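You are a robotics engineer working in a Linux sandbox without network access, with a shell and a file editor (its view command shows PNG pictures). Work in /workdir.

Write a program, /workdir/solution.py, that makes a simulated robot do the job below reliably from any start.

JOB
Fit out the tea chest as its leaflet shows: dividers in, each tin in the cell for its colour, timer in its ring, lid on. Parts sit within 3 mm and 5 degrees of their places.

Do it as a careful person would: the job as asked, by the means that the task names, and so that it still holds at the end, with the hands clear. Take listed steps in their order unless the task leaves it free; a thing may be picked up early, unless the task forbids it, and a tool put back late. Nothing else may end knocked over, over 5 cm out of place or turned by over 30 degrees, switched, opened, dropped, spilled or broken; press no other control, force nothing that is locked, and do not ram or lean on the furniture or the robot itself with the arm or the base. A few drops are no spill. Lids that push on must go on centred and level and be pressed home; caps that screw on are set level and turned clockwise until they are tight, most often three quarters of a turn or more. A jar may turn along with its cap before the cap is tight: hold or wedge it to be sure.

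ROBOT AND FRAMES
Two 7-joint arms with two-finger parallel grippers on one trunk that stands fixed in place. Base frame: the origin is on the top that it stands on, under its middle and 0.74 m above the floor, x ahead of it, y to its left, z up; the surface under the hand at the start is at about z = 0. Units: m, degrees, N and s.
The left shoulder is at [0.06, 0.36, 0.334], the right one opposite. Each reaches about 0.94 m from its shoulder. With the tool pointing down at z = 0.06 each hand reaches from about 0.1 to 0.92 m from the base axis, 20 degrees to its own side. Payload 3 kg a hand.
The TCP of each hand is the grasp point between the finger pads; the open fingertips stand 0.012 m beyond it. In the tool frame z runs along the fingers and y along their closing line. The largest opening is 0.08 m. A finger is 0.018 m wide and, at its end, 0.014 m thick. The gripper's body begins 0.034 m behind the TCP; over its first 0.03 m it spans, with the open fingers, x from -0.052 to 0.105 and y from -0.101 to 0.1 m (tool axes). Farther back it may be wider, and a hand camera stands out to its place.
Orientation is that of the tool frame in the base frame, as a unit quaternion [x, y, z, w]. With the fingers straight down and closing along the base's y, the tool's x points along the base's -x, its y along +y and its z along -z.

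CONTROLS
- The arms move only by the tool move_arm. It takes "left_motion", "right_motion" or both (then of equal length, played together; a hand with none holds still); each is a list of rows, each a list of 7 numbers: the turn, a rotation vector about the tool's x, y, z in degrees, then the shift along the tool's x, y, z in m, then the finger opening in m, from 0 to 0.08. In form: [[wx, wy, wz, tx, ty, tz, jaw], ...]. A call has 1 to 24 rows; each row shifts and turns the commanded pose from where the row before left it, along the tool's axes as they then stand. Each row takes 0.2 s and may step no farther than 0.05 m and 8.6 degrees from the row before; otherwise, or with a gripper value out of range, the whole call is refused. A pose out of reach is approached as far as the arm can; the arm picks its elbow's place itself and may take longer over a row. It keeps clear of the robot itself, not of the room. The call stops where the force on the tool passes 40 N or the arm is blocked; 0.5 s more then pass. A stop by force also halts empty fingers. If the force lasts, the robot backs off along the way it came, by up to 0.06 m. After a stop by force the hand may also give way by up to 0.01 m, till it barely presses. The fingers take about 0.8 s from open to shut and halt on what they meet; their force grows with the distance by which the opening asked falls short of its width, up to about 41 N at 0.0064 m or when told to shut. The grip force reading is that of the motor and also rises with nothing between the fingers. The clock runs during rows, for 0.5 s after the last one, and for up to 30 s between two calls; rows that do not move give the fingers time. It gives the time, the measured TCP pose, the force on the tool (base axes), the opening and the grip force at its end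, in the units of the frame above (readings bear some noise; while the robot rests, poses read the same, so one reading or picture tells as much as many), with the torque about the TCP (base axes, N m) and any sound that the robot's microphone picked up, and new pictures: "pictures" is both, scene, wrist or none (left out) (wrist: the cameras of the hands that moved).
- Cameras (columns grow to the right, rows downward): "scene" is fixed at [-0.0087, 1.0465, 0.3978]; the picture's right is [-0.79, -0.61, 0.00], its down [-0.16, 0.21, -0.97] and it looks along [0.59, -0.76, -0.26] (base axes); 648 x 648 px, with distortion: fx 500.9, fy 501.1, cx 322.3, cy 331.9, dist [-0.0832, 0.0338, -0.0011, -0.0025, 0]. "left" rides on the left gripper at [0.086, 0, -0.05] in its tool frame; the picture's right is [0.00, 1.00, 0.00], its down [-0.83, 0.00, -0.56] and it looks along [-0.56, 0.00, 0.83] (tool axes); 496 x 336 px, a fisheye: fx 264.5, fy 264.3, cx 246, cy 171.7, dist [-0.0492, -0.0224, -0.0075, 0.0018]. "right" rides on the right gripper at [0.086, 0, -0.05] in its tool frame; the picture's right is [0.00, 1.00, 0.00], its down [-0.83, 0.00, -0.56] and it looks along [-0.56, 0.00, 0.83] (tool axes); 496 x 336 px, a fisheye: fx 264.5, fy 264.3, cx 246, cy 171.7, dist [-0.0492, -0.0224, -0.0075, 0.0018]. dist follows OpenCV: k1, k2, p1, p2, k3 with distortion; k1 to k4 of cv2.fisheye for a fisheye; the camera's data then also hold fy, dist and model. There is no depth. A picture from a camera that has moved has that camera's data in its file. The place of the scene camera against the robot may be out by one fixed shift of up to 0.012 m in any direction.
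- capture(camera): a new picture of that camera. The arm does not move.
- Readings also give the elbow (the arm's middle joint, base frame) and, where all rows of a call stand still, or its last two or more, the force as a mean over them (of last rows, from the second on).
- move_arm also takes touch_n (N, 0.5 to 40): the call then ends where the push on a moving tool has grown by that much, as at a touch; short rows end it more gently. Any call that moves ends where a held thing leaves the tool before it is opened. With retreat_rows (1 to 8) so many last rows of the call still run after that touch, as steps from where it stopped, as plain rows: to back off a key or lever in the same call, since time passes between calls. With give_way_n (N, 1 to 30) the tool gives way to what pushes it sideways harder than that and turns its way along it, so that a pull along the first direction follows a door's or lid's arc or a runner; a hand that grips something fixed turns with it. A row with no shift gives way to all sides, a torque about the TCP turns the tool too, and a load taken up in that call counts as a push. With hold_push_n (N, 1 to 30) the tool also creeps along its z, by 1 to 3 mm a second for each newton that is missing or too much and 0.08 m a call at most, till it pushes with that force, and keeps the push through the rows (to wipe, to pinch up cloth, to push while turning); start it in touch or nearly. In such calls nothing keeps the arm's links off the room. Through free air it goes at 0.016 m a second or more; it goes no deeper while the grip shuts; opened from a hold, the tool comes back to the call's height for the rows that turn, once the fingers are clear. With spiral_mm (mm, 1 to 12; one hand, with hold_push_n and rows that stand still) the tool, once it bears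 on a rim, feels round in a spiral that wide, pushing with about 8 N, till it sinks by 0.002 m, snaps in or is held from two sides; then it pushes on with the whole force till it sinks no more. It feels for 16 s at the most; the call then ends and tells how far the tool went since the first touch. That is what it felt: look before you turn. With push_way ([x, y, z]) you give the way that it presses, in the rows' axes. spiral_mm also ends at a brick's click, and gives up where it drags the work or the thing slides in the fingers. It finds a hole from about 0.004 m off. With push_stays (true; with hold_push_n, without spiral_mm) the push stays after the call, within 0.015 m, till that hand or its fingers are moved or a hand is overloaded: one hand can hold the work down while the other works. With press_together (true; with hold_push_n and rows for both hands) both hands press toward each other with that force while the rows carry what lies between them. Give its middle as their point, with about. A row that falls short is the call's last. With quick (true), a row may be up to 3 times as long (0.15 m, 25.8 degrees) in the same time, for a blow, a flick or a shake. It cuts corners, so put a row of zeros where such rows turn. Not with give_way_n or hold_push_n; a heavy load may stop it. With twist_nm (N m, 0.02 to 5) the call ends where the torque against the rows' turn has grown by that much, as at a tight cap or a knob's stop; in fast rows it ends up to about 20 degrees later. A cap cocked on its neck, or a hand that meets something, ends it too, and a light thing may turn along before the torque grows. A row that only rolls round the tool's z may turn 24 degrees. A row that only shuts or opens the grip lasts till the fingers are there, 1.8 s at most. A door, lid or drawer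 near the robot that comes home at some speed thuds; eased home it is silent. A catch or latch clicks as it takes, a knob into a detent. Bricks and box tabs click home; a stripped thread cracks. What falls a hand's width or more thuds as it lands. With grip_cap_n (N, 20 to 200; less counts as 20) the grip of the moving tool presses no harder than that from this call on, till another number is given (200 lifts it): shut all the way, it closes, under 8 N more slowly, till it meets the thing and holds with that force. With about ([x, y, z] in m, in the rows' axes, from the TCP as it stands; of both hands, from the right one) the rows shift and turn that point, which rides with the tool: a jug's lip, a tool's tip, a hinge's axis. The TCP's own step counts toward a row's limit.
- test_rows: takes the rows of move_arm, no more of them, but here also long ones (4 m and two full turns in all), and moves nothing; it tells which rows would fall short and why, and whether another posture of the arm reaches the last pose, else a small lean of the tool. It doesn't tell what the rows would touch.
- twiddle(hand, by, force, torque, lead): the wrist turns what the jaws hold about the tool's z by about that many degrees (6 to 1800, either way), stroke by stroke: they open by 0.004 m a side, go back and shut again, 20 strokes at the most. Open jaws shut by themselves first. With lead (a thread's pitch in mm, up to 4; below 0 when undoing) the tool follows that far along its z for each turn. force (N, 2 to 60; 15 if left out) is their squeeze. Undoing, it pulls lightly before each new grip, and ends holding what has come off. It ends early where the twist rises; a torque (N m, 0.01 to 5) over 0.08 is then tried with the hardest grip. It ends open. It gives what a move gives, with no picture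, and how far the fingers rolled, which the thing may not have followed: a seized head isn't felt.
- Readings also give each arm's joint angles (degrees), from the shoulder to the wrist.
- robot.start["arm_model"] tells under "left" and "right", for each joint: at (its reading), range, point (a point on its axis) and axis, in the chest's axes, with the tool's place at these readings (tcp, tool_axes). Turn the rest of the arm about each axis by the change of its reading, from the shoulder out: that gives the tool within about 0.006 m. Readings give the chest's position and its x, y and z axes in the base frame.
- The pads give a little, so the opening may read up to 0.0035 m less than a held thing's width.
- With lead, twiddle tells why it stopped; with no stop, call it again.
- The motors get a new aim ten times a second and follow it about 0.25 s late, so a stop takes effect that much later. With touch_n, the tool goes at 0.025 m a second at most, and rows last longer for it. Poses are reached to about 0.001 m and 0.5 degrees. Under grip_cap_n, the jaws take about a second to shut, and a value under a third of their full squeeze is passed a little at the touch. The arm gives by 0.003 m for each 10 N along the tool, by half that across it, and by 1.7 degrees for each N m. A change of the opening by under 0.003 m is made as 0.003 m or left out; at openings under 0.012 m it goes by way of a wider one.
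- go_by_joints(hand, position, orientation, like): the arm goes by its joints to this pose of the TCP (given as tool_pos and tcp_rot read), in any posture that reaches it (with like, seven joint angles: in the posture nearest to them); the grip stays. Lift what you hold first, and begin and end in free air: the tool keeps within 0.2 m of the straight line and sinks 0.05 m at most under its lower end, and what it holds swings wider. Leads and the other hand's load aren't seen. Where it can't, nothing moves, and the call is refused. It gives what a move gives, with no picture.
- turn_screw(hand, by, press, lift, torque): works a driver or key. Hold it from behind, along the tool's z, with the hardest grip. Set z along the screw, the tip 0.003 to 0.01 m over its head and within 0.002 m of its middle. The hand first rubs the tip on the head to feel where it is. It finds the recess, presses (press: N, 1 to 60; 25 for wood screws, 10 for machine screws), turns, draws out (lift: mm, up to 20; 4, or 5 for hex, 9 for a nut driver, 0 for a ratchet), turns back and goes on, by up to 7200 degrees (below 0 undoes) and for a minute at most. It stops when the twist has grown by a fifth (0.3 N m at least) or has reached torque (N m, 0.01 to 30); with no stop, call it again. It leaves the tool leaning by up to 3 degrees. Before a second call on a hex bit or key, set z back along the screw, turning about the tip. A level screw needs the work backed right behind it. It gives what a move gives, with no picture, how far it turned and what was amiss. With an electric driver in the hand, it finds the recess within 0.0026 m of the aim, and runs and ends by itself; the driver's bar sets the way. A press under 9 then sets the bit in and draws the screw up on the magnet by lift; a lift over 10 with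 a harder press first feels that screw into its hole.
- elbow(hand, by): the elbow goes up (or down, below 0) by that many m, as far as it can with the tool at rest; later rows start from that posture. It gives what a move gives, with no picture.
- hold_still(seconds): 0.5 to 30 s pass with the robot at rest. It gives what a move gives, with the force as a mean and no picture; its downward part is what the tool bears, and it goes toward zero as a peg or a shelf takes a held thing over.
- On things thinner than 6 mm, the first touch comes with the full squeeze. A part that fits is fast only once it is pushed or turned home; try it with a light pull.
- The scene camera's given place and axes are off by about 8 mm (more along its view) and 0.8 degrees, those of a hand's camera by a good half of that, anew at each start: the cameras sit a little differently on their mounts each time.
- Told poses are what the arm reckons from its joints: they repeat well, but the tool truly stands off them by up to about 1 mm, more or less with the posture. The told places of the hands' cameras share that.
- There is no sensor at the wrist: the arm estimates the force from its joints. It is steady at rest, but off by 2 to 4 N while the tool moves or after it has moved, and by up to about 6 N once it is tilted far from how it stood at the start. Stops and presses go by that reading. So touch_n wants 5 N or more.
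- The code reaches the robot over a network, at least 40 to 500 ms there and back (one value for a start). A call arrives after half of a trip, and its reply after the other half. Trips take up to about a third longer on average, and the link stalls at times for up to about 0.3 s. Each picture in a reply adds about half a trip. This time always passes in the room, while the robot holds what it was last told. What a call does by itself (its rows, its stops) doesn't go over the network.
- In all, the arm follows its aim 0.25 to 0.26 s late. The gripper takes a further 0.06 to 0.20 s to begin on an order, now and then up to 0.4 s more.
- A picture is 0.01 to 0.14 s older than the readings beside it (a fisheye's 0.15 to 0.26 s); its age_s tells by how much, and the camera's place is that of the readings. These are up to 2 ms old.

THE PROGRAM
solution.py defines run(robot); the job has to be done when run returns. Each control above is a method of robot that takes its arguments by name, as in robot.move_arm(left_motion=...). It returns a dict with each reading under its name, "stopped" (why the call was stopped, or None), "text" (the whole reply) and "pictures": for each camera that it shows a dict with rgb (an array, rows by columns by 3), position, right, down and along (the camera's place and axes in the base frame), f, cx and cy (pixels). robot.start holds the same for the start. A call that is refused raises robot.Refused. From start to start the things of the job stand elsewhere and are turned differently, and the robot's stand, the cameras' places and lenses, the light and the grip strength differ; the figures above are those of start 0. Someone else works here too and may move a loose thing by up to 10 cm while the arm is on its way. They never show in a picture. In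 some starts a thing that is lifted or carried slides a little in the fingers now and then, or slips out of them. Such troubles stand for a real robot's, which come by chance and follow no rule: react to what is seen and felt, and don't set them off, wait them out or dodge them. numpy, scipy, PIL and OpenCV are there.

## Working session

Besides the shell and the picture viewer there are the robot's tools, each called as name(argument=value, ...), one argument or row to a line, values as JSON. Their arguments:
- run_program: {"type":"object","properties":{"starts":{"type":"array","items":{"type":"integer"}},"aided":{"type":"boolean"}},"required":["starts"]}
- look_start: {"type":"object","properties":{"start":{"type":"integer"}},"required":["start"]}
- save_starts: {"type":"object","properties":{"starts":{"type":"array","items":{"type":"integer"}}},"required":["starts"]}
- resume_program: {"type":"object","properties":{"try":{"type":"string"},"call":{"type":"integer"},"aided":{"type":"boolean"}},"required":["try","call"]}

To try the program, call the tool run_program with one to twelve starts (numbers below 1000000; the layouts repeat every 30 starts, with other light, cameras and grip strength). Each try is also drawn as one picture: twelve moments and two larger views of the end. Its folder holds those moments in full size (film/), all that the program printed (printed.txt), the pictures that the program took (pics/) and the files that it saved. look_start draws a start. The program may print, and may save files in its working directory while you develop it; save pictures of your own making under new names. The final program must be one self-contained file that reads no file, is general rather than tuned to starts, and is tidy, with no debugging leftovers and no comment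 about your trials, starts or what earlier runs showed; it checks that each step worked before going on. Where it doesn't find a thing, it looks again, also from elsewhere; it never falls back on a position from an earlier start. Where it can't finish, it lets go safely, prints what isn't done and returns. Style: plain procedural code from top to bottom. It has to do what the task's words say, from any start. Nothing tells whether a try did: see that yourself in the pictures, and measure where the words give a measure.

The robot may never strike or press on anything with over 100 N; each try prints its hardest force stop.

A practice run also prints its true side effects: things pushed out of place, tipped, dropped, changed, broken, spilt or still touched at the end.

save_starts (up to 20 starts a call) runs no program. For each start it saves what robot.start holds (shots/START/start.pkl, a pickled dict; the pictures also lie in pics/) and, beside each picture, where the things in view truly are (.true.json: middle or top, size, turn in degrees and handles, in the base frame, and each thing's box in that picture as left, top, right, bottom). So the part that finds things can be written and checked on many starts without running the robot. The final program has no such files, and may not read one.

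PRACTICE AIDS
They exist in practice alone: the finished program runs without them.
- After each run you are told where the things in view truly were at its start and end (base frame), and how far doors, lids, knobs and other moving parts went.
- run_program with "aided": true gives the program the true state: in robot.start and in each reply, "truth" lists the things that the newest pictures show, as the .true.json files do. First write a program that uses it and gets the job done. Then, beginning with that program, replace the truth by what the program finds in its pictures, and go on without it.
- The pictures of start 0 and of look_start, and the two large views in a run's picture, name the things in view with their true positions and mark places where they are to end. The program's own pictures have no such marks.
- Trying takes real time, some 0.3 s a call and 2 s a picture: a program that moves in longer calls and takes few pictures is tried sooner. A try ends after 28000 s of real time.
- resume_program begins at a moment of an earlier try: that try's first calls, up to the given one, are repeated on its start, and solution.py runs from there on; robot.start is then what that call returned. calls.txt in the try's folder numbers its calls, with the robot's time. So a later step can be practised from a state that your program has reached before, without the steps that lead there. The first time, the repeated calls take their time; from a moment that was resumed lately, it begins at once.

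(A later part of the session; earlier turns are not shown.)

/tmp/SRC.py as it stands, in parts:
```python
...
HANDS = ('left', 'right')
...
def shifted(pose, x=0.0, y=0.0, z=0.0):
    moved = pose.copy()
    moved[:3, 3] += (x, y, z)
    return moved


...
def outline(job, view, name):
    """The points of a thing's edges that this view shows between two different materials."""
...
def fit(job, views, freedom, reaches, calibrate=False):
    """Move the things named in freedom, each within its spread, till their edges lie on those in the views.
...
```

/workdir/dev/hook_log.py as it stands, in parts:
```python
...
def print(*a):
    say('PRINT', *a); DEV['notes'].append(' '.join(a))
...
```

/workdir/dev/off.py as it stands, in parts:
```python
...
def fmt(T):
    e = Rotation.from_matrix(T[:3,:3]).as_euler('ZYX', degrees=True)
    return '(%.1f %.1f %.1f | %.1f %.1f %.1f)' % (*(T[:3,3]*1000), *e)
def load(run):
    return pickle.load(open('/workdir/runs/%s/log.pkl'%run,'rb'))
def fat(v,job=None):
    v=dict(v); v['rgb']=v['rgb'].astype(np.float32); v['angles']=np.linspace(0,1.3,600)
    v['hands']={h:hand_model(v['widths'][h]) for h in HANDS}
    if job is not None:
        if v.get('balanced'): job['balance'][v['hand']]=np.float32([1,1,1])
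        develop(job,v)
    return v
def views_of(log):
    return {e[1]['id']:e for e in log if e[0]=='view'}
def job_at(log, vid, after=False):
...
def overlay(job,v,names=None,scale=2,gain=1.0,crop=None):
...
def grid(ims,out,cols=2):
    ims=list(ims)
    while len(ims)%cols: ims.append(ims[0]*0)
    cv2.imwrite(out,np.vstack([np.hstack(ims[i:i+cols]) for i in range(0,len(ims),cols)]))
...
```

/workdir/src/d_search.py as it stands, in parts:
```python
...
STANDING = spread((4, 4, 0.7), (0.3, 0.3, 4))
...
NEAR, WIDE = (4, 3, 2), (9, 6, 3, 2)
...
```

View /tmp/s80.png

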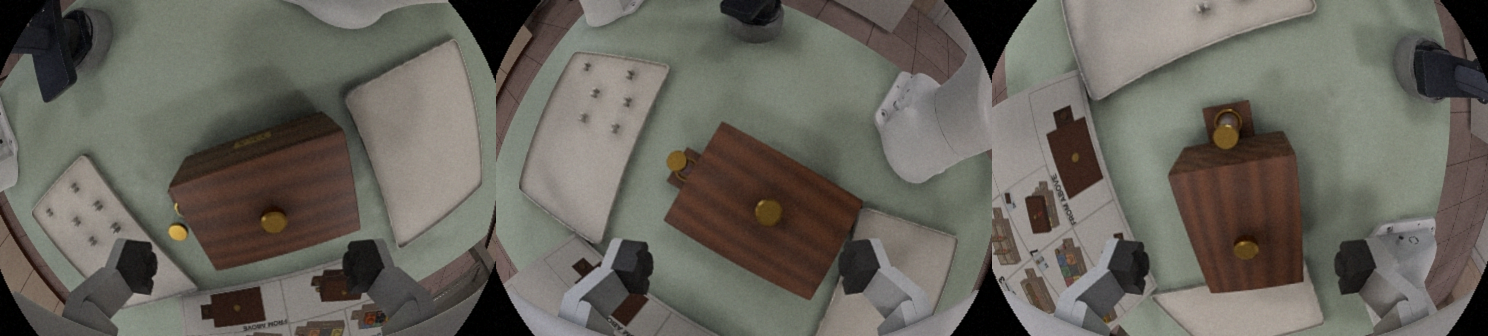

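```bash
cd /workdir && cat dev/tr.sh; for a in "78 455 520" "80 590 665" "81 325 365" "85 300 400" "86 320 360"; do set -- $a; echo "=== $1"; awk -v a=$2 -v b=$3 '$1>=a && $1<=b' runs/026_start$1/trace.txt | cut -c1-170; done
```

```text
#!/bin/bash
# tr.sh run_dir from_pattern to_pattern
sed -n "/${2:-.}/,/${3:-^zzz}/p" /workdir/runs/$1/trace.txt | sed 's/the force on the tool changed by as much as was ask[a-z]*/TOUCH/; s/-0\.0 /0 /g; s/ 0\.0 / 0 /g' | cut -c1-${W:-150}
=== 78
455  fit [455] chest 0.94 d(-0.1 -0.3 0.5 | -0.1 0.6 0.1)
455  fit [455] black tin 0.77 d(0.9 0.7 -1.1 | -4.9 -0.5 0.2)
459  fit [459] chest 0.97 d(0.2 0.0 -0.3 | 0.1 -0.1 0.1)
459  fit [459] black tin 0.77 d(-0.4 -0.7 -0.2 | -0.4 0.3 -0.2)
460  settle (0.7 -30.0 65.5 | -0.1 -0.1 -0.1)
460  - lower
461  lower (-0.1 -29.8 9.8 | -0.1 -0.1 -0.1) F [1.2, -0.1, -0.6]
463  - check
466  fit [466] chest 0.76 d(-0.9 0.0 -0.3 | -0.1 0.2 -0.1)
466  agreement [466] black tin fill 0.82 spill 0.07
466 > orange tin 0 t=963 real 1437
466  - pick_up
471  plan_grasp left #8 cramp 12 s0 [-48.  10.  -0.] open 0.052
475  fit [475] orange tin 0.94 d(0.6 -0.4 0.2 | -0.7 0.0 0.0)
477  fit [477] orange tin 0.02 d(-0.0 2.5 -0.1 | 0.1 -0.0 -0.0)
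477  PRINT orange tin: the orange tin is not where it was
477 > orange tin 1 t=985 real 1461
486  agreement [480] orange tin fill 0.72 spill 0.01
486  agreement [483] orange tin fill 0.91 spill 0.01
486  agreement [486] orange tin fill 0.67 spill 0.00
486  search [480, 483, 486] orange tin 0.95 (363.1 212.2 4.5 | 102.5 -0.0 -0.7)
486  - pick_up
491  plan_grasp left #6 cramp 0 s0 [13.  9.  0.] open 0.052
495  fit [495] orange tin 0.91 d(-0.3 -0.0 -0.2 | 0.2 -0.0 0.0)
497  fit [497] orange tin 0.87 d(0.1 0.4 -0.2 | 0.0 0.0 0.1)
499  set_jaw 0.0333
501  - line_up
505  fit [505] chest 0.97 d(-0.5 -0.3 -0.8 | 0.0 0.3 -0.1)
505  fit [505] orange tin 0.99 d(0.3 -0.6 0.2 | -0.3 -0.0 -0.0)
509  fit [509] chest 0.94 d(0.7 0.0 0.1 | -0.1 0.0 0.0)
509  fit [509] orange tin 0.99 d(0.1 -0.1 0.1 | 0.1 -0.0 -0.2)
513  settle (60.3 -29.8 65.1 | 90.2 -0.1 -0.0)
513  - lower
514  lower (60.1 -30.2 9.8 | 90.2 -0.1 0.1) F [1.9, -0.4, -0.1]
516  - check
519  fit [519] chest 0.72 d(-0.2 0.3 0.2 | 0.1 -0.1 0.0)
519  agreement [519] orange tin fill 0.73 spill 0.05
519 > timer 0 t=1065 real 1569
519  - pick_up
=== 80
590  plan_grasp right #4 cramp 0 s0 [41. 10. -0.] open 0.046
594  fit [594] lid 0.82 d(0.0 -0.6 -0.2 | 0.1 -0.2 0.2)
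596  fit [596] lid 0.90 d(-0.1 -0.1 0.1 | 0.0 -0.1 0.0)
598  set_jaw 0.0275
600  - line_up
604  joints left took 4.0 s [-61.6, -11.8, 1.4, 130.6, 0.4, 61.3, -60.3]
610  joints left took 3.1 s [-139.5, -11.8, -5.3, 130.7, -1.2, 61.1, -59.0]
610  watch 607 (0.0 -0.2 -0.2 | -0.0 -0.0 0.0)
610  fit [603, 607] chest 0.94 d(-0.1 0.1 0.0 | 0.2 -0.0 0.1)
610  fit [603, 607] lid 0.77 d(0.0 -0.5 0.1 | -0.2 0.4 0.3)
622  settle (-0.0 -0.5 65.5 | -179.9 -0.2 -0.1)
622  - lower
626  !! right  TOUCH; the commanded pose now lies on the row's line, as fa  [-1.0, -2.9, -1.2] [0.2963, 0.174, 0.1168] 0.0274
626  move short right by (0.2 -0.2 -6.8 | -0.0 -0.3 -0.0) (-0.5 0.6 60.8 | -179.9 -0.4 -0.3)
627  !! right  TOUCH; the commanded pose now lies on the row's line, as fa  [-1.6, -0.8, -1.3] [0.2959, 0.1737, 0.1166] 0.0274
627  move short right by (1.3 -0.2 -10.5 | -0.2 0.1 -0.2) (-0.2 -0.2 60.6 | -179.8 -0.4 0.1)
628  PRINT lid: the lid did not go down
628 > lid 2 t=1094 real 1699
633  fit [633] lid 0.65 d(-1.0 2.6 -3.3 | -3.1 1.8 4.4)
633  REFIT [633] lid 0.89 d(1.5 -2.5 -2.8 | -0.0 -2.3 -4.4)
634  !! right  TOUCH; the commanded pose now lies on the row's line, as fa  [-2.0, -1.3, -2.7] [0.4597, -0.3722, 0.0706] 0.0275
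634  move short right by (1.2 -0.5 -11.3 | -0.0 -0.2 -0.2) (547.0 160.6 8.3 | 179.7 -0.3 -0.1)
636  put_down (459.9 -371.7 8.4 | 90.0 -0.3 -0.0)
636  - pick_up
640  plan_grasp right #15 cramp 0 s0 [ 0. -0.  0.] open 0.046
643  fit [643] lid 0.59 d(3.2 0.9 1.2 | -0.1 0.0 0.1)
645  fit [645] lid 0.47 d(1.8 -0.2 -0.6 | -0.1 0.0 0.2)
645  REFIT [645] lid 0.64 d(1.9 -0.2 -1.8 | -0.0 -0.1 0.0)
647  set_jaw 0.0281
649  - line_up
654  joints left took 3.3 s [-59.3, -11.9, -0.5, 130.7, -0.2, 61.2, -59.6]
660  joints left took 3.1 s [-140.8, -11.9, -4.1, 130.7, -1.1, 61.2, -59.1]
660  watch 657 (0.9 0.1 0.1 | -0.1 0.1 -0.0)
660  fit [653, 657] chest 0.76 d(-0.2 0.2 -0.0 | -0.2 -0.0 0.0)
660  fit [653, 657] lid 0.35 d(1.6 -0.1 -0.1 | 0.3 -1.8 0.5)
660  REFIT [653, 657] lid 0.85 d(2.3 0.3 0.6 | 0.0 -1.9 0.0)
=== 81
326  fit [326] yellow tin 0.97 d(0.5 0.1 0.0 | 1.1 -0.0 0.0)
328  fit [328] yellow tin 0.94 d(0.0 0.3 0.2 | -0.2 0.0 0.1)
330  set_jaw 0.0331
332  - line_up
336  fit [336] chest 0.77 d(1.0 1.4 0.2 | 0.2 -0.4 0.0)
336  fit [336] yellow tin 0.86 d(-0.2 0.7 -0.0 | 0.1 0.1 0.8)
340  fit [340] chest 0.63 d(0.1 -0.6 0.4 | 0.1 -0.4 0.0)
340  REFIT [340] chest 0.81 d(0.3 7.2 -0.6 | -0.3 -0.3 -0.0)
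340  fit [340] yellow tin 0.90 d(-0.1 0.3 0.3 | -0.0 0.1 0.1)
343  settle (-58.8 -30.0 65.3 | 90.0 -0.0 -0.1)
343  - lower
344  !! left  TOUCH; the commanded pose now lies on the row's line, as fa  [0.2, -0.8, 0.1] [0.3541, 0.1439, 0.1315] 0.0331
344  move short left by (26.7 -0.1 -44.0 | -0.0 0.2 -0.3) (-58.1 -29.3 61.4 | 89.8 -0.3 0.1)
345  PRINT yellow tin: the yellow tin did not go down
345 > yellow tin 1 t=696 real 1106
346  - line_up
349  fit [349] chest 0.68 d(1.0 5.2 -0.1 | 0.2 -0.4 -0.0)
349  REFIT [349] chest 0.90 d(-0.3 -12.5 1.2 | 0.0 0.2 0.2)
349  fit [349] yellow tin 0.88 d(0.2 1.1 0.5 | 0.5 -0.1 0.9)
353  fit [353] chest 0.72 d(0.4 0.3 0.2 | 0.0 -0.5 0.0)
353  fit [353] yellow tin 0.85 d(0.3 0.1 -0.1 | 0.1 -0.1 0.2)
360  settle (-57.6 -29.8 65.0 | 89.9 0.0 -0.1)
360  - lower
361  lower (-59.9 -29.7 11.2 | 90.2 -0.2 0.3) F [-1.0, 1.1, 4.6]
363  - check
=== 85
301  plan_grasp left #12 cramp 0 s0 [10.  9. -1.] open 0.052
304  fit [304] blue tin 0.87 d(-0.4 0.3 -0.1 | -0.0 0.1 0.0)
306  fit [306] blue tin 0.95 d(0.1 0.2 -0.2 | 0.0 0.2 0.0)
308  set_jaw 0.0331
309  !! left  the held thing left the tool; the commanded pose is now the  [1.4, 0.5, 0.1] [0.4282, 0.3634, 0.1012] 0.0
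309  PRINT blue tin: the blue tin slipped out of the fingers
309 > blue tin 1 t=582 real 944
318  fit [312, 315, 318] black tin 0.97 d(-0.1 0.2 0.3 | -0.2 0.0 0.1)
318  agreement [312] blue tin fill 0.90 spill 0.04
318  agreement [315] blue tin fill 0.95 spill 0.02
318  agreement [318] blue tin fill 0.88 spill 0.03
318  search [312, 315, 318] blue tin 0.98 (428.9 359.9 4.0 | 98.9 0.3 0.1)
318  - pick_up
322  plan_grasp left #6 cramp 0 s0 [ 9. 10. -0.] open 0.052
325  fit [325] blue tin 0.87 d(0.2 0.1 -0.4 | 0.5 -0.0 -0.0)
327  fit [327] blue tin 0.94 d(-0.0 -0.1 -0.0 | 0.0 -0.0 0.0)
329  set_jaw 0.0333
331  - line_up
334  fit [334] chest 0.99 d(-0.1 -0.4 -0.3 | -0.1 0.0 -0.1)
334  fit [334] blue tin 0.96 d(0.6 0.9 0.4 | -0.0 -0.1 -0.5)
338  fit [338] chest 0.98 d(-0.3 0.4 0.1 | -0.0 -0.0 -0.1)
338  fit [338] blue tin 0.99 d(0.6 -0.3 0.0 | 0.0 -0.1 -0.2)
343  settle (60.3 30.2 65.0 | 90.1 0.0 -0.3)
343  - lower
344  lower (60.0 30.3 11.3 | 90.1 0.0 -0.3) F [2.3, -0.2, 1.3]
346  - check
349  fit [349] chest 0.77 d(0.2 -0.4 0.2 | 0.1 -0.0 -0.0)
349  agreement [349] blue tin fill 0.99 spill 0.07
349 > yellow tin 0 t=644 real 1032
349  - pick_up
353  joints left took 1.3 s [-58.6, -11.9, -1.3, 130.8, -0.3, 61.1, -59.7]
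355  plan_grasp left #108 cramp 0 s0 [30. 45.  1.] open 0.052
358  fit [358] yellow tin 0.96 d(-0.2 0.4 -0.0 | 1.8 0.1 -0.0)
360  fit [360] yellow tin 1.00 d(-0.7 0.0 0.2 | 0.1 0.2 -0.0)
362  set_jaw 0.0330
370  - line_up
374  fit [374] chest 0.90 d(-0.3 0.8 -0.0 | -0.1 -0.0 -0.0)
374  fit [374] yellow tin 0.00 d(0.0 0.0 0.0 | -0.0 0.0 0.0)
374  PRINT yellow tin: the yellow tin is not seen well in the fingers
374 > yellow tin 1 t=675 real 1080
381  - line_up
384  fit [384] chest 0.96 d(-0.1 -0.5 0.1 | -0.0 0.2 -0.0)
384  fit [384] yellow tin 0.00 d(0.0 0.0 0.0 | -0.0 0.0 0.0)
384  PRINT yellow tin: the yellow tin is not seen well in the fingers
384 > yellow tin 2 t=681 real 1095
388  fit [388] yellow tin 0.76 d(0.2 2.0 -0.3 | -0.2 -0.0 0.5)
389  !! left  TOUCH; the commanded pose now lies on the row's line, as fa  [2.6, 1.7, 0.1] [0.1488, -0.017, 0.0732] 0.033
389  move short left by (2.2 -0.1 -2.4 | -0.2 0.1 0.1) (83.7 -170.8 0.1 | -33.1 0.2 0.2)
391  put_down (150.1 -18.0 0.3 | -119.8 0.1 0.1)
391  - pick_up
395  joints left took 3.2 s [-140.9, -11.8, -4.0, 130.7, -0.9, 61.2, -59.6]
396  joints right took 3.3 s [-59.6, -11.8, -0.4, 130.7, -0.2, 61.0, -59.7]
398  plan_grasp right #0 cramp 0 s0 [60. 10. -0.] open 0.052
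=== 86
321  - check
324  fit [324] chest 0.78 d(-0.3 0.3 0.1 | 0.1 -0.0 -0.0)
324  agreement [324] blue tin fill 0.99 spill 0.07
324 > yellow tin 0 t=621 real 1008
324  - pick_up
329  plan_grasp left #107 cramp 0 s0 [-19.  45.  -1.] open 0.052
333  fit [333] yellow tin 0.96 d(-0.3 -0.2 0.2 | -0.3 -0.0 0.0)
335  fit [335] yellow tin 0.16 d(2.7 0.0 0.0 | -0.8 0.0 0.0)
335  PRINT yellow tin: the yellow tin is not where it was
335 > yellow tin 1 t=638 real 1028
338  travel FAILED left (154.9 448.2 291.9 | 122.1 -10.0 180.0)
341  travel FAILED left (188.7 394.4 312.8 | 122.1 -22.0 180.0)
344  travel FAILED left (141.9 469.1 346.6 | 122.1 -10.0 180.0)
353  travel FAILED left (127.2 249.2 291.9 | -137.9 -10.0 -180.0)
356  travel FAILED left (174.4 291.7 312.8 | -137.9 -22.0 -180.0)
359  travel FAILED left (108.9 232.7 346.6 | -137.9 -10.0 -180.0)
```

```bash
cd /workdir && cat dev/off.py; echo ------; cat dev/zoom.py; echo ------; cat dev/sub.py; ls dev
```

```text
"""offline helpers: load solution modules (no hooks) and logs"""
import pickle, glob, sys, copy, time
import numpy as np
src=''.join(open(f).read()+'\n\n' for f in sorted(glob.glob('/workdir/src/[a-z]_*.py')))
exec(compile(src,'SRC','exec'),globals())
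open('/tmp/SRC.py','w').write(src)
def fmt(T):
    e = Rotation.from_matrix(T[:3,:3]).as_euler('ZYX', degrees=True)
    return '(%.1f %.1f %.1f | %.1f %.1f %.1f)' % (*(T[:3,3]*1000), *e)
def load(run):
    return pickle.load(open('/workdir/runs/%s/log.pkl'%run,'rb'))
def fat(v,job=None):
    v=dict(v); v['rgb']=v['rgb'].astype(np.float32); v['angles']=np.linspace(0,1.3,600)
    v['hands']={h:hand_model(v['widths'][h]) for h in HANDS}
    if job is not None:
        if v.get('balanced'): job['balance'][v['hand']]=np.float32([1,1,1])
        develop(job,v)
    return v
def views_of(log):
    return {e[1]['id']:e for e in log if e[0]=='view'}
def job_at(log, vid, after=False):
    e=views_of(log)[vid]; things,mount=e[2],e[3]; v=fat(e[1])
    if after:
        for f in log:
            if f[0]=='fit' and vid in [i for i,_ in f[1]]:
                things,mount=f[2],f[3]; v['sway']=dict(f[1])[vid]; break
    job={'leads':{},'things':copy.deepcopy(things),'mount':dict(mount),'balance':{},'slack':dict.fromkeys(HANDS,spread(0.15,0.015))}
    if not v.get('balanced'):
        first=[e[1] for e in log if e[0]=='view' and e[1]['hand']==v['hand']][0]; fat(first,job)
    sway=v['sway']; v=fat(e[1],job); v['sway']=sway
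    return job, v
def overlay(job,v,names=None,scale=2,gain=1.0,crop=None):
    im=np.clip(v['rgb'][...,::-1]*gain,0,255).astype(np.uint8); im=cv2.resize(im,None,fx=scale,fy=scale,interpolation=cv2.INTER_CUBIC)
    for k,n in enumerate(names if names is not None else job['things']):
        try: e=outline(job,v,n)
        except Exception as x: print(n,x); continue
        if not len(e['pixels']): continue
        o,st=measure(v,e,2); good=(np.abs(o)<0.8)&(st>0.1)
        for p,g in zip(e['pixels'],good): cv2.circle(im,tuple(np.round((p+0.5)*scale-0.5).astype(int).tolist()),1,[(255,255,0),(0,255,0),(0,255,255),(255,255,255)][k%4] if g else (255,0,255),-1 if scale>1.6 else 1)
    if crop:
        c=(project(v,(inv(camera_pose(job,v))@where(job,names[0],v)@[0,0,0.035,1])[:3])*scale).astype(int)
        im=cv2.getRectSubPix(im,(crop,crop),(float(c[0]),float(c[1])))
    im=np.ascontiguousarray(im[::-1,::-1]); cv2.putText(im,str(v.get('id','')),(5,15),0,0.5,(0,255,255),1)
    return im
def grid(ims,out,cols=2):
    ims=list(ims)
    while len(ims)%cols: ims.append(ims[0]*0)
    cv2.imwrite(out,np.vstack([np.hstack(ims[i:i+cols]) for i in range(0,len(ims),cols)]))
if __name__=='__main__':
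    # off.py run:id[,names] ...
    ims=[]; logs={}
    for a in sys.argv[1:]:
        run,rest=a.split(':'); vid,*names=rest.split(',')
        log=logs.setdefault(run,None) or load(run); logs[run]=log
        job,v=job_at(log,int(vid),True)
        ims.append(overlay(job,v,[n.replace('_',' ') for n in names],1.3))
    grid(ims,'/workdir/v/o.png',2)
------
from off import *
# zoom.py scale crop cols run:id,name ...
ims=[]; logs={}
for a in sys.argv[4:]:
    run,rest=a.split(':'); vid,*names=rest.split(','); names=[n.replace('_',' ') for n in names]
    if run not in logs: logs[run]=load(run)
    log=logs[run]; job,v=job_at(log,int(vid))
    for f in log:
        if f[0]=='fit' and int(vid) in [i for i,_ in f[1]] and names[0] in f[4] and names[0] in f[2]:
            job['things'],job['mount']=f[2],f[3]; v['sway']=dict(f[1])[int(vid)]
    ims.append(overlay(job,v,names,float(sys.argv[1]),crop=int(sys.argv[2])))
grid(ims,'/workdir/v/o.png',int(sys.argv[3]))
------
def sub(path, old, new):
    path='/workdir/src/'+path; s=open(path).read(); assert s.count(old)==1,(path,old,s.count(old)); open(path,'w').write(s.replace(old,new))
def swap(path, start, end, new):
    path='/workdir/src/'+path; s=open(path).read(); a=s.index(start); b=s.index(end,a+1) if end else len(s); open(path,'w').write(s[:a]+new+s[b:])
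build.sh
chest_track.py
colours.py
crop.py
data.py
geo.py
geo_chest.py
geo_chest2.py
geo_parts.py
geo_tin.py
h_sab.py
h_sab2.py
h_x.py
hook_log.py
hook_probe.py
hook_probe2.py
hook_truth.py
lay_data.py
layouts.py
motion.py
off.py
sheet.py
src_015
src_021
src_024
sub.py
sum.sh
tcal.py
tcand.py
tcover.py
tmerit.py
tplan.py
tpress.py
tr.sh
tsearch.py
tsearch2.py
tsearch3.py
twhy.py
vis0.py
zoom.py
```

```bash
cd /workdir/dev && python - <<'P'
from off import *
log=load('026_start81'); ims=[]
for vid in (336,340,349):
    job,v=job_at(log,vid); ims.append(overlay(job,v,['chest','yellow tin'],1.5))
    for f in log:
        if f[0]=='fit' and vid in [i for i,_ in f[1]] and 'chest' in f[4]:
            job['things']=f[2]; v['sway']=dict(f[1])[vid]
    ims.append(overlay(job,v,['chest','yellow tin'],1.5))
grid(ims,'/workdir/v/o.png',2)
P
```

```text
(no output)
```

View /workdir/v/o.png

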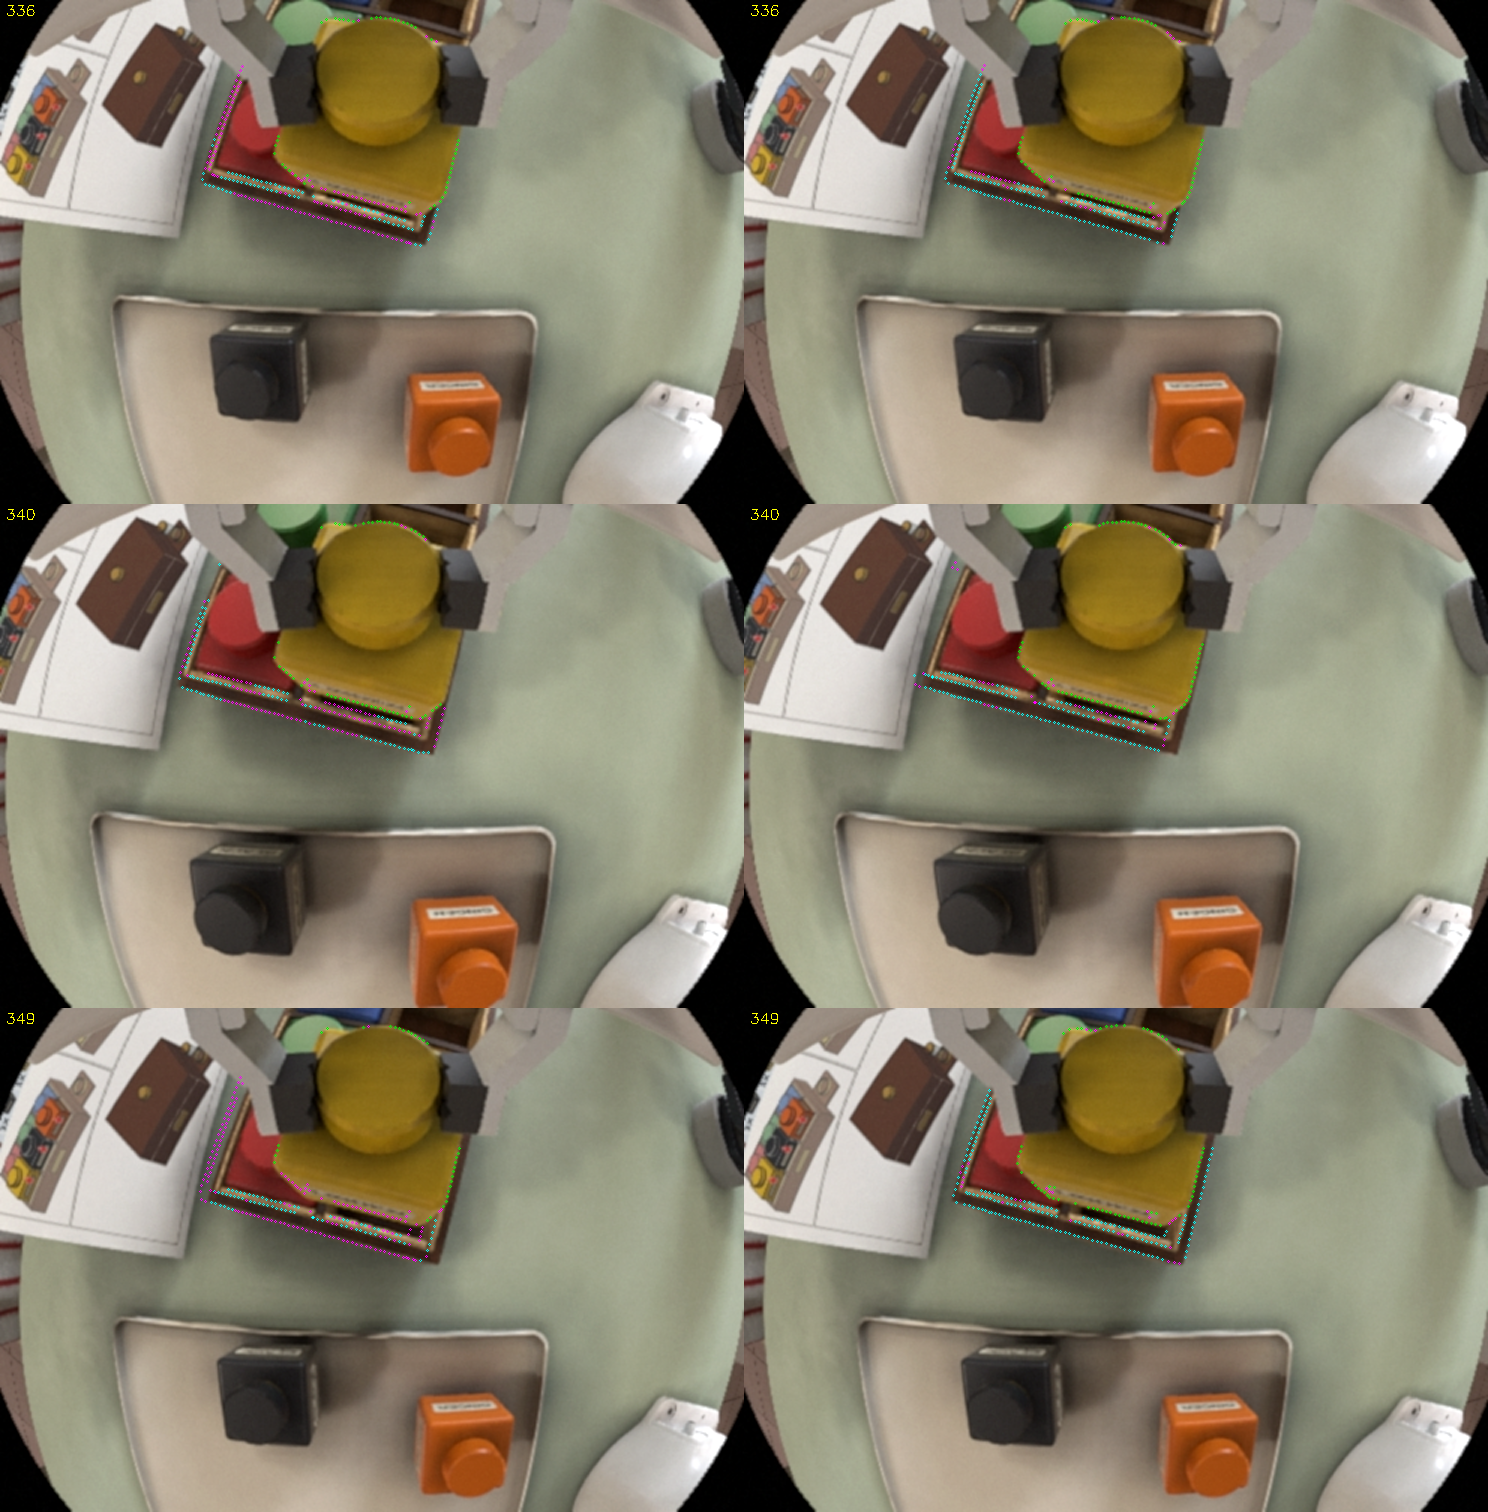

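```bash
cd /workdir && grep -H "REFIT.*chest" runs/0{19,20,21,22,23,24,25,26}_*/trace.txt | sed 's#runs/##; s#/trace.txt##' | cut -c1-140 | awk '{print}' | head -80; grep -h "fit \[.*\] chest" runs/026_*/trace.txt | wc -l
```

```text
021_start47:482  REFIT [475, 479] chest 0.92 d(0.1 1.4 -0.0 | 0.9 0.0 0.2)
026_start81:340  REFIT [340] chest 0.81 d(0.3 7.2 -0.6 | -0.3 -0.3 -0.0)
026_start81:349  REFIT [349] chest 0.90 d(-0.3 -12.5 1.2 | 0.0 0.2 0.2)
026_start81:494  REFIT [487, 491] chest 0.80 d(-1.8 4.2 0.1 | -0.0 0.0 0.1)
026_start84:475  REFIT [468, 472] chest 0.79 d(1.6 4.6 0.0 | 0.3 -0.0 0.1)
026_start85:552  REFIT [545, 549] chest 0.85 d(1.6 6.3 0.1 | 0.2 -0.0 0.0)
390
```

```bash
cd /workdir && for a in "81 478 530" "84 460 510" "85 538 590"; do set -- $a; echo "=== $1"; awk -v a=$2 -v b=$3 '$1>=a && $1<=b' runs/026_start$1/trace.txt | cut -c1-150; done; grep -h "fit \[.*\] chest" runs/02[3-6]_*/trace.txt | awk '{for(i=1;i<=NF;i++) if($i=="chest") print $(i+1)}' | sort -n | awk '{a[NR]=$1} END{print NR, a[1],a[int(NR*.01)],a[int(NR*.03)],a[int(NR*.1)],a[int(NR*.25)],a[int(NR*.5)]}'
```

```text
=== 81
478  fit [478] lid 0.71 d(0.7 0.2 0.2 | 0.2 -0.0 0.1)
480  fit [480] lid 0.81 d(-0.2 -0.6 0.0 | -0.0 -0.1 -0.0)
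482  set_jaw 0.0276
484  - line_up
488  joints left took 3.6 s [-62.1, -11.7, 2.1, 130.6, 0.3, 61.1, -60.3]
494  joints left took 3.2 s [-139.9, -11.7, -4.9, 130.5, -1.1, 61.3, -59.3]
494  watch 491 (0.0 -0.7 1.2 | 0.1 -0.0 0.0)
494  fit [487, 491] chest 0.64 d(-0.2 0.3 -0.0 | -0.0 0.1 -0.3)
494  REFIT [487, 491] chest 0.80 d(-1.8 4.2 0.1 | -0.0 0.0 0.1)
494  fit [487, 491] lid 0.62 d(0.6 0.2 -0.1 | -0.1 0.1 0.4)
504  settle (0.0 0.2 65.0 | -179.9 0.1 -0.1)
504  - lower
508  !! right  TOUCH; the commanded pose now lies on the row's line, as fa  [-0.7, -0.2, -3.8] [0.3736, 0.0796, 0.1129] 0.0276
508  move short right by (1.7 0.4 -3.6 | 0.2 -0.2 0.1) (-0.2 -0.6 57.8 | 179.9 0.2 -0.3)
509  lower (-0.8 -2.9 54.1 | -179.8 0.2 0.1) F [-7.4, -1.7, 8.6]
511  - check
520  fit [514, 517, 520] chest 0.92 d(-0.3 -4.5 0.5 | -0.2 -0.1 -0.0)
520  fit [514, 517, 520] lid 0.92 d(0.3 -0.6 0.3 | 0.0 -0.1 -0.4)
520  agreement [514] timer fill 0.77 spill 0.08
520  agreement [517] timer fill 0.62 spill 0.04
520  agreement [520] timer fill 0.42 spill 0.06
521  joints left took 4.2 s [-62.6, -11.9, 2.5, 130.8, 0.7, 61.0, -60.2]
524  PRINT The chest is fitted out.
524  end t=1035 real 1637
=== 84
461  fit [461] lid 0.81 d(-0.0 0.1 0.1 | 0.0 -0.1 0.1)
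463  set_jaw 0.0274
465  - line_up
469  joints left took 3.5 s [-59.1, -11.7, -0.8, 130.6, -0.2, 61.3, -59.8]
475  joints left took 3.2 s [-140.2, -11.9, -4.6, 130.8, -1.2, 61.1, -58.9]
475  watch 472 (0.7 0.1 -0.9 | 0.0 -0.1 0.0)
475  fit [468, 472] chest 0.66 d(0.2 0.4 -0.0 | 0.0 -0.0 0.0)
475  REFIT [468, 472] chest 0.79 d(1.6 4.6 0.0 | 0.3 -0.0 0.1)
475  fit [468, 472] lid 0.72 d(-0.1 0.1 -0.0 | -0.0 0.2 -0.0)
484  settle (-0.4 0.0 65.2 | -180.0 -0.3 0.1)
484  - lower
489  lower (-0.1 0.6 54.5 | 179.9 -0.0 0.1) F [2.1, -3.9, 12.0]
491  - check
500  fit [494, 497, 500] chest 0.95 d(-0.4 -2.1 0.3 | -0.4 -0.0 -0.1)
500  fit [494, 497, 500] lid 0.91 d(-0.6 -0.8 -0.1 | -0.1 0.1 -0.2)
500  agreement [494] timer fill 0.88 spill 0.14
500  agreement [497] timer fill 0.60 spill 0.02
500  agreement [500] timer fill 0.45 spill 0.07
501  joints left took 4.9 s [-60.1, -11.9, 0.0, 130.9, 0.1, 61.0, -60.0]
505  joints right took 1.3 s [-59.1, -11.9, -0.9, 130.8, -0.1, 61.1, -60.1]
505  PRINT The chest is fitted out.
505  end t=1000 real 1575
=== 85
538  fit [538] lid 0.68 d(-1.2 -0.5 -1.4 | -0.0 -0.0 -0.1)
540  set_jaw 0.0275
542  - line_up
546  joints left took 3.4 s [-60.1, -11.9, 0.2, 130.8, -0.1, 61.1, -60.0]
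552  joints left took 3.1 s [-140.5, -11.9, -4.4, 130.6, -1.0, 61.4, -59.2]
552  watch 549 (-0.6 0.6 -0.6 | 0.1 -0.0 0.0)
552  fit [545, 549] chest 0.72 d(-0.2 0.2 0.0 | -0.1 -0.1 -0.1)
552  REFIT [545, 549] chest 0.85 d(1.6 6.3 0.1 | 0.2 -0.0 0.0)
552  fit [545, 549] lid 0.25 d(2.3 1.0 0.5 | -0.4 -1.3 1.1)
552  REFIT [545, 549] lid 0.77 d(-2.0 1.6 -10.7 | -0.1 1.2 -1.0)
564  settle (-0.5 -0.1 65.3 | -179.8 -0.0 0.1)
564  - lower
569  lower (-0.4 0.1 54.2 | -179.8 -0.0 0.1) F [-2.3, -5.3, 12.8]
571  - check
580  fit [574, 577, 580] chest 0.96 d(0.5 -0.2 0.2 | 0.1 -0.0 0.0)
580  fit [574, 577, 580] lid 0.88 d(0.6 -0.5 0.1 | -0.1 -0.3 -0.3)
580  agreement [574] timer fill 0.92 spill 0.09
580  agreement [577] timer fill 0.59 spill 0.03
580  agreement [580] timer fill 0.50 spill 0.08
581  joints left took 4.1 s [-59.2, -11.9, -0.7, 130.8, -0.3, 61.0, -59.8]
584  PRINT The chest is fitted out.
584  end t=1040 real 1614
1019 0.48 0.65 0.70 0.76 0.81 0.88
```

```bash
cd /workdir/dev && cat > trefit.py <<'P'
from off import *
import re
def case(run, ids, name='chest'):
    log=load(run); job,v=job_at(log,ids[-1]); views=[fat(views_of(log)[i][1],job) for i in ids]
    for v in views: v['sway']=np.eye(4)
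    job['reading']={h+'_tool_pos':views[0]['tools'][h][:3,3] for h in HANDS}
    job['reading'].update({h+'_tcp_rot':Rotation.from_matrix(views[0]['tools'][h][:3,:3]).as_quat() for h in HANDS})
    return job,views
if __name__=='__main__':
  ims=[]
  for run,ids in (('021_start47',[475,479]),('026_start81',[340]),('026_start81',[349]),('026_start81',[487,491]),('026_start84',[468,472]),('026_start85',[545,549])):
    job,views=case(run,ids); pose=job['things']['chest']['pose']; print(run,ids)
    c,s=fit(job,views,{'chest':STANDING},NEAR)['chest']; print('  first %d %.2f good %d'%(c,s,c*s),fmt(inv(pose)@job['things']['chest']['pose']))
    if len(ids)>1 and '026' in run: ims+=[overlay(job,v,['chest','lid'],1.5) for v in views]
    for x,y in ((0,0),(0.007,0),(-0.007,0),(0,0.007),(0,-0.007)):
        job['things']['chest']['pose']=shifted(pose,x,y)
        c,s=fit(job,views,{'chest':STANDING},WIDE)['chest']; print('        %d %.2f good %d'%(c,s,c*s),fmt(inv(pose)@job['things']['chest']['pose']))
  grid(ims,'/workdir/v/o.png',2)
P
python trefit.py
```

```text
021_start47 [475, 479]
  first 212 0.75 good 158 (-0.1 1.7 0.0 | -0.7 -0.0 -0.1)
        194 0.88 good 170 (0.1 3.2 0.0 | 0.3 0.0 0.1)
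        212 0.92 good 194 (-0.1 3.2 0.0 | 0.3 0.0 0.1)
        212 0.67 good 141 (-0.0 -2.2 0.0 | -0.4 -0.0 -0.0)
        197 0.87 good 171 (-1.6 3.2 0.0 | 0.3 0.0 0.1)
        148 0.89 good 131 (1.6 0.1 0.0 | -0.1 0.0 0.0)
026_start81 [340]
  first 202 0.62 good 126 (0.1 -0.6 0.4 | 0.1 -0.4 0.0)
        214 0.63 good 135 (0.1 -0.8 0.7 | -0.0 -0.4 0.1)
        157 0.80 good 126 (0.4 6.7 -0.2 | -0.2 -0.7 -0.0)
        214 0.65 good 140 (0.4 -1.5 -0.5 | -0.2 -0.8 -0.1)
        214 0.63 good 135 (-0.0 -0.8 0.7 | -0.0 -0.4 0.1)
        145 0.50 good 73 (13.3 -0.3 0.3 | 0.4 0.1 0.0)
026_start81 [349]
  first 183 0.66 good 120 (1.0 5.2 -0.2 | 0.2 -0.4 -0.0)
        202 0.90 good 181 (0.8 -7.3 1.1 | 0.3 -0.2 0.1)
        184 0.70 good 128 (1.0 6.0 -0.0 | 0.3 -0.4 0.0)
        202 0.89 good 180 (0.8 -7.4 1.1 | 0.2 -0.2 0.1)
        202 0.88 good 177 (0.8 -7.3 1.1 | 0.3 -0.2 0.1)
        126 0.71 good 90 (13.7 -6.9 0.6 | 0.5 0.2 0.1)
026_start81 [487, 491]
  first 217 0.63 good 136 (-0.3 0.3 0.0 | -0.0 0.1 -0.3)
        212 0.79 good 168 (-0.3 4.6 0.0 | -0.1 0.1 -0.2)
        212 0.79 good 167 (-0.4 4.6 0.0 | -0.1 0.1 -0.2)
        217 0.65 good 140 (-0.3 0.2 0.0 | 0.0 0.1 -0.3)
        212 0.80 good 170 (-2.1 4.6 0.0 | -0.1 0.1 -0.2)
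        212 0.78 good 165 (1.6 4.6 0.0 | -0.1 0.0 -0.2)
026_start84 [468, 472]
  first 239 0.62 good 149 (-0.1 -0.2 0.0 | 0.4 -0.0 0.1)
        201 0.81 good 163 (-0.0 5.0 0.0 | 0.3 -0.0 0.1)
        231 0.71 good 163 (0.3 4.0 0.0 | 0.3 -0.0 0.1)
        405 0.66 good 267 (-0.0 -6.8 -0.0 | -0.2 -0.0 0.0)
        202 0.81 good 164 (-1.7 5.0 -0.0 | 0.3 -0.0 0.1)
        234 0.64 good 150 (1.9 0.4 0.0 | 0.1 -0.0 -0.0)
026_start85 [545, 549]
  first 234 0.71 good 166 (-0.2 0.2 -0.0 | -0.1 -0.1 -0.1)
        231 0.83 good 192 (-0.3 6.5 0.1 | 0.1 -0.1 -0.1)
        231 0.84 good 194 (-0.2 6.5 0.0 | 0.1 -0.1 -0.1)
        376 0.47 good 175 (-0.0 -8.1 -0.0 | -0.4 -0.1 -0.1)
        232 0.85 good 197 (-2.0 6.5 0.0 | 0.1 -0.1 -0.1)
        230 0.85 good 196 (1.4 6.5 0.1 | 0.1 -0.1 -0.1)
```

View /workdir/v/o.png

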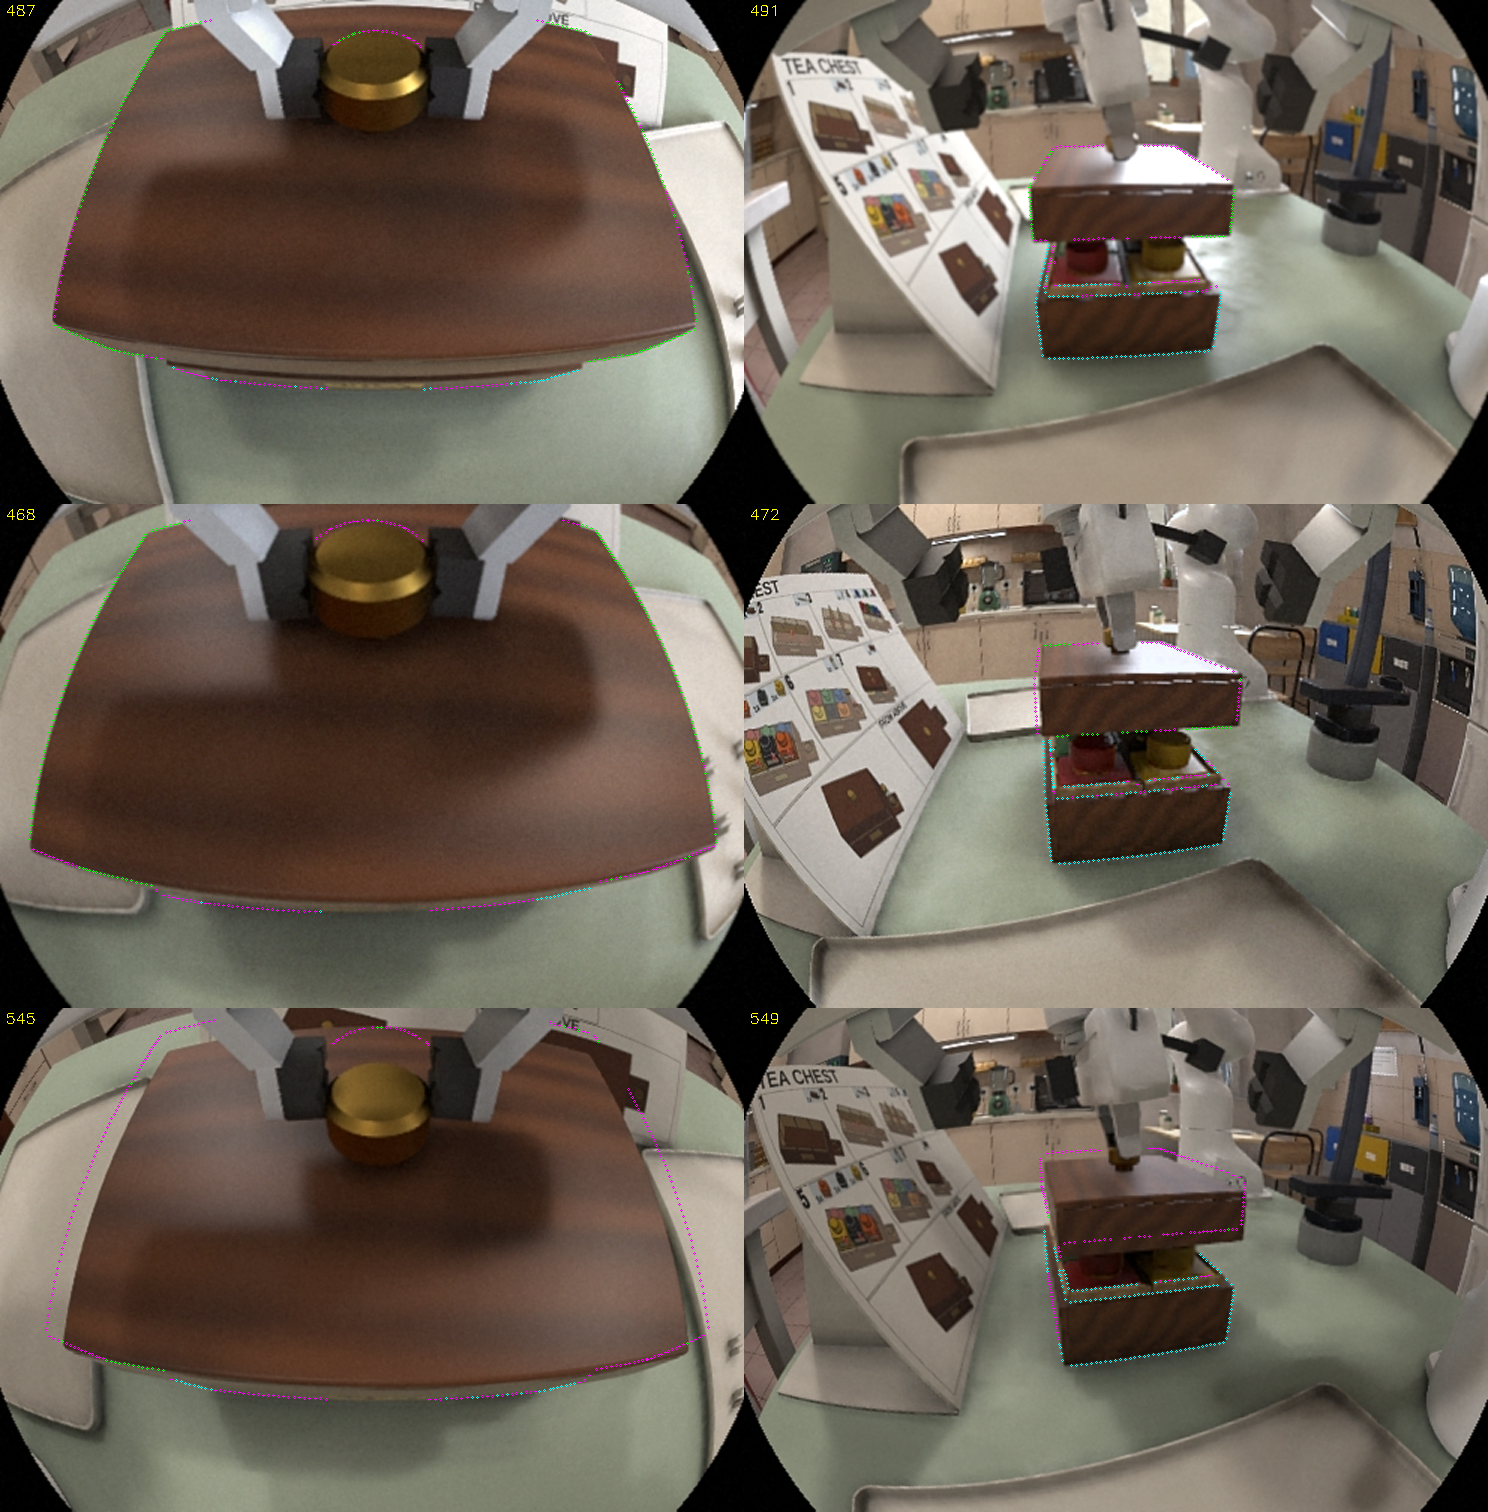

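```bash
cd /workdir/dev && python - <<'P'
from off import *
ims=[]
for run,vid,names in (('026_start85',374,['yellow tin','chest']),('026_start85',388,['yellow tin']),('026_start78',475,['orange tin']),('026_start78',477,['orange tin']),('026_start86',333,['yellow tin']),('026_start86',335,['yellow tin'])):
    log=load(run); job,v=job_at(log,vid); ims.append(overlay(job,v,names,1.2)); print(vid,len(outline(job,v,names[0])['points']))
grid(ims,'/workdir/v/o.png',2)
P
```

```text
374 23
388 29
475 95
477 123
333 94
335 114
```

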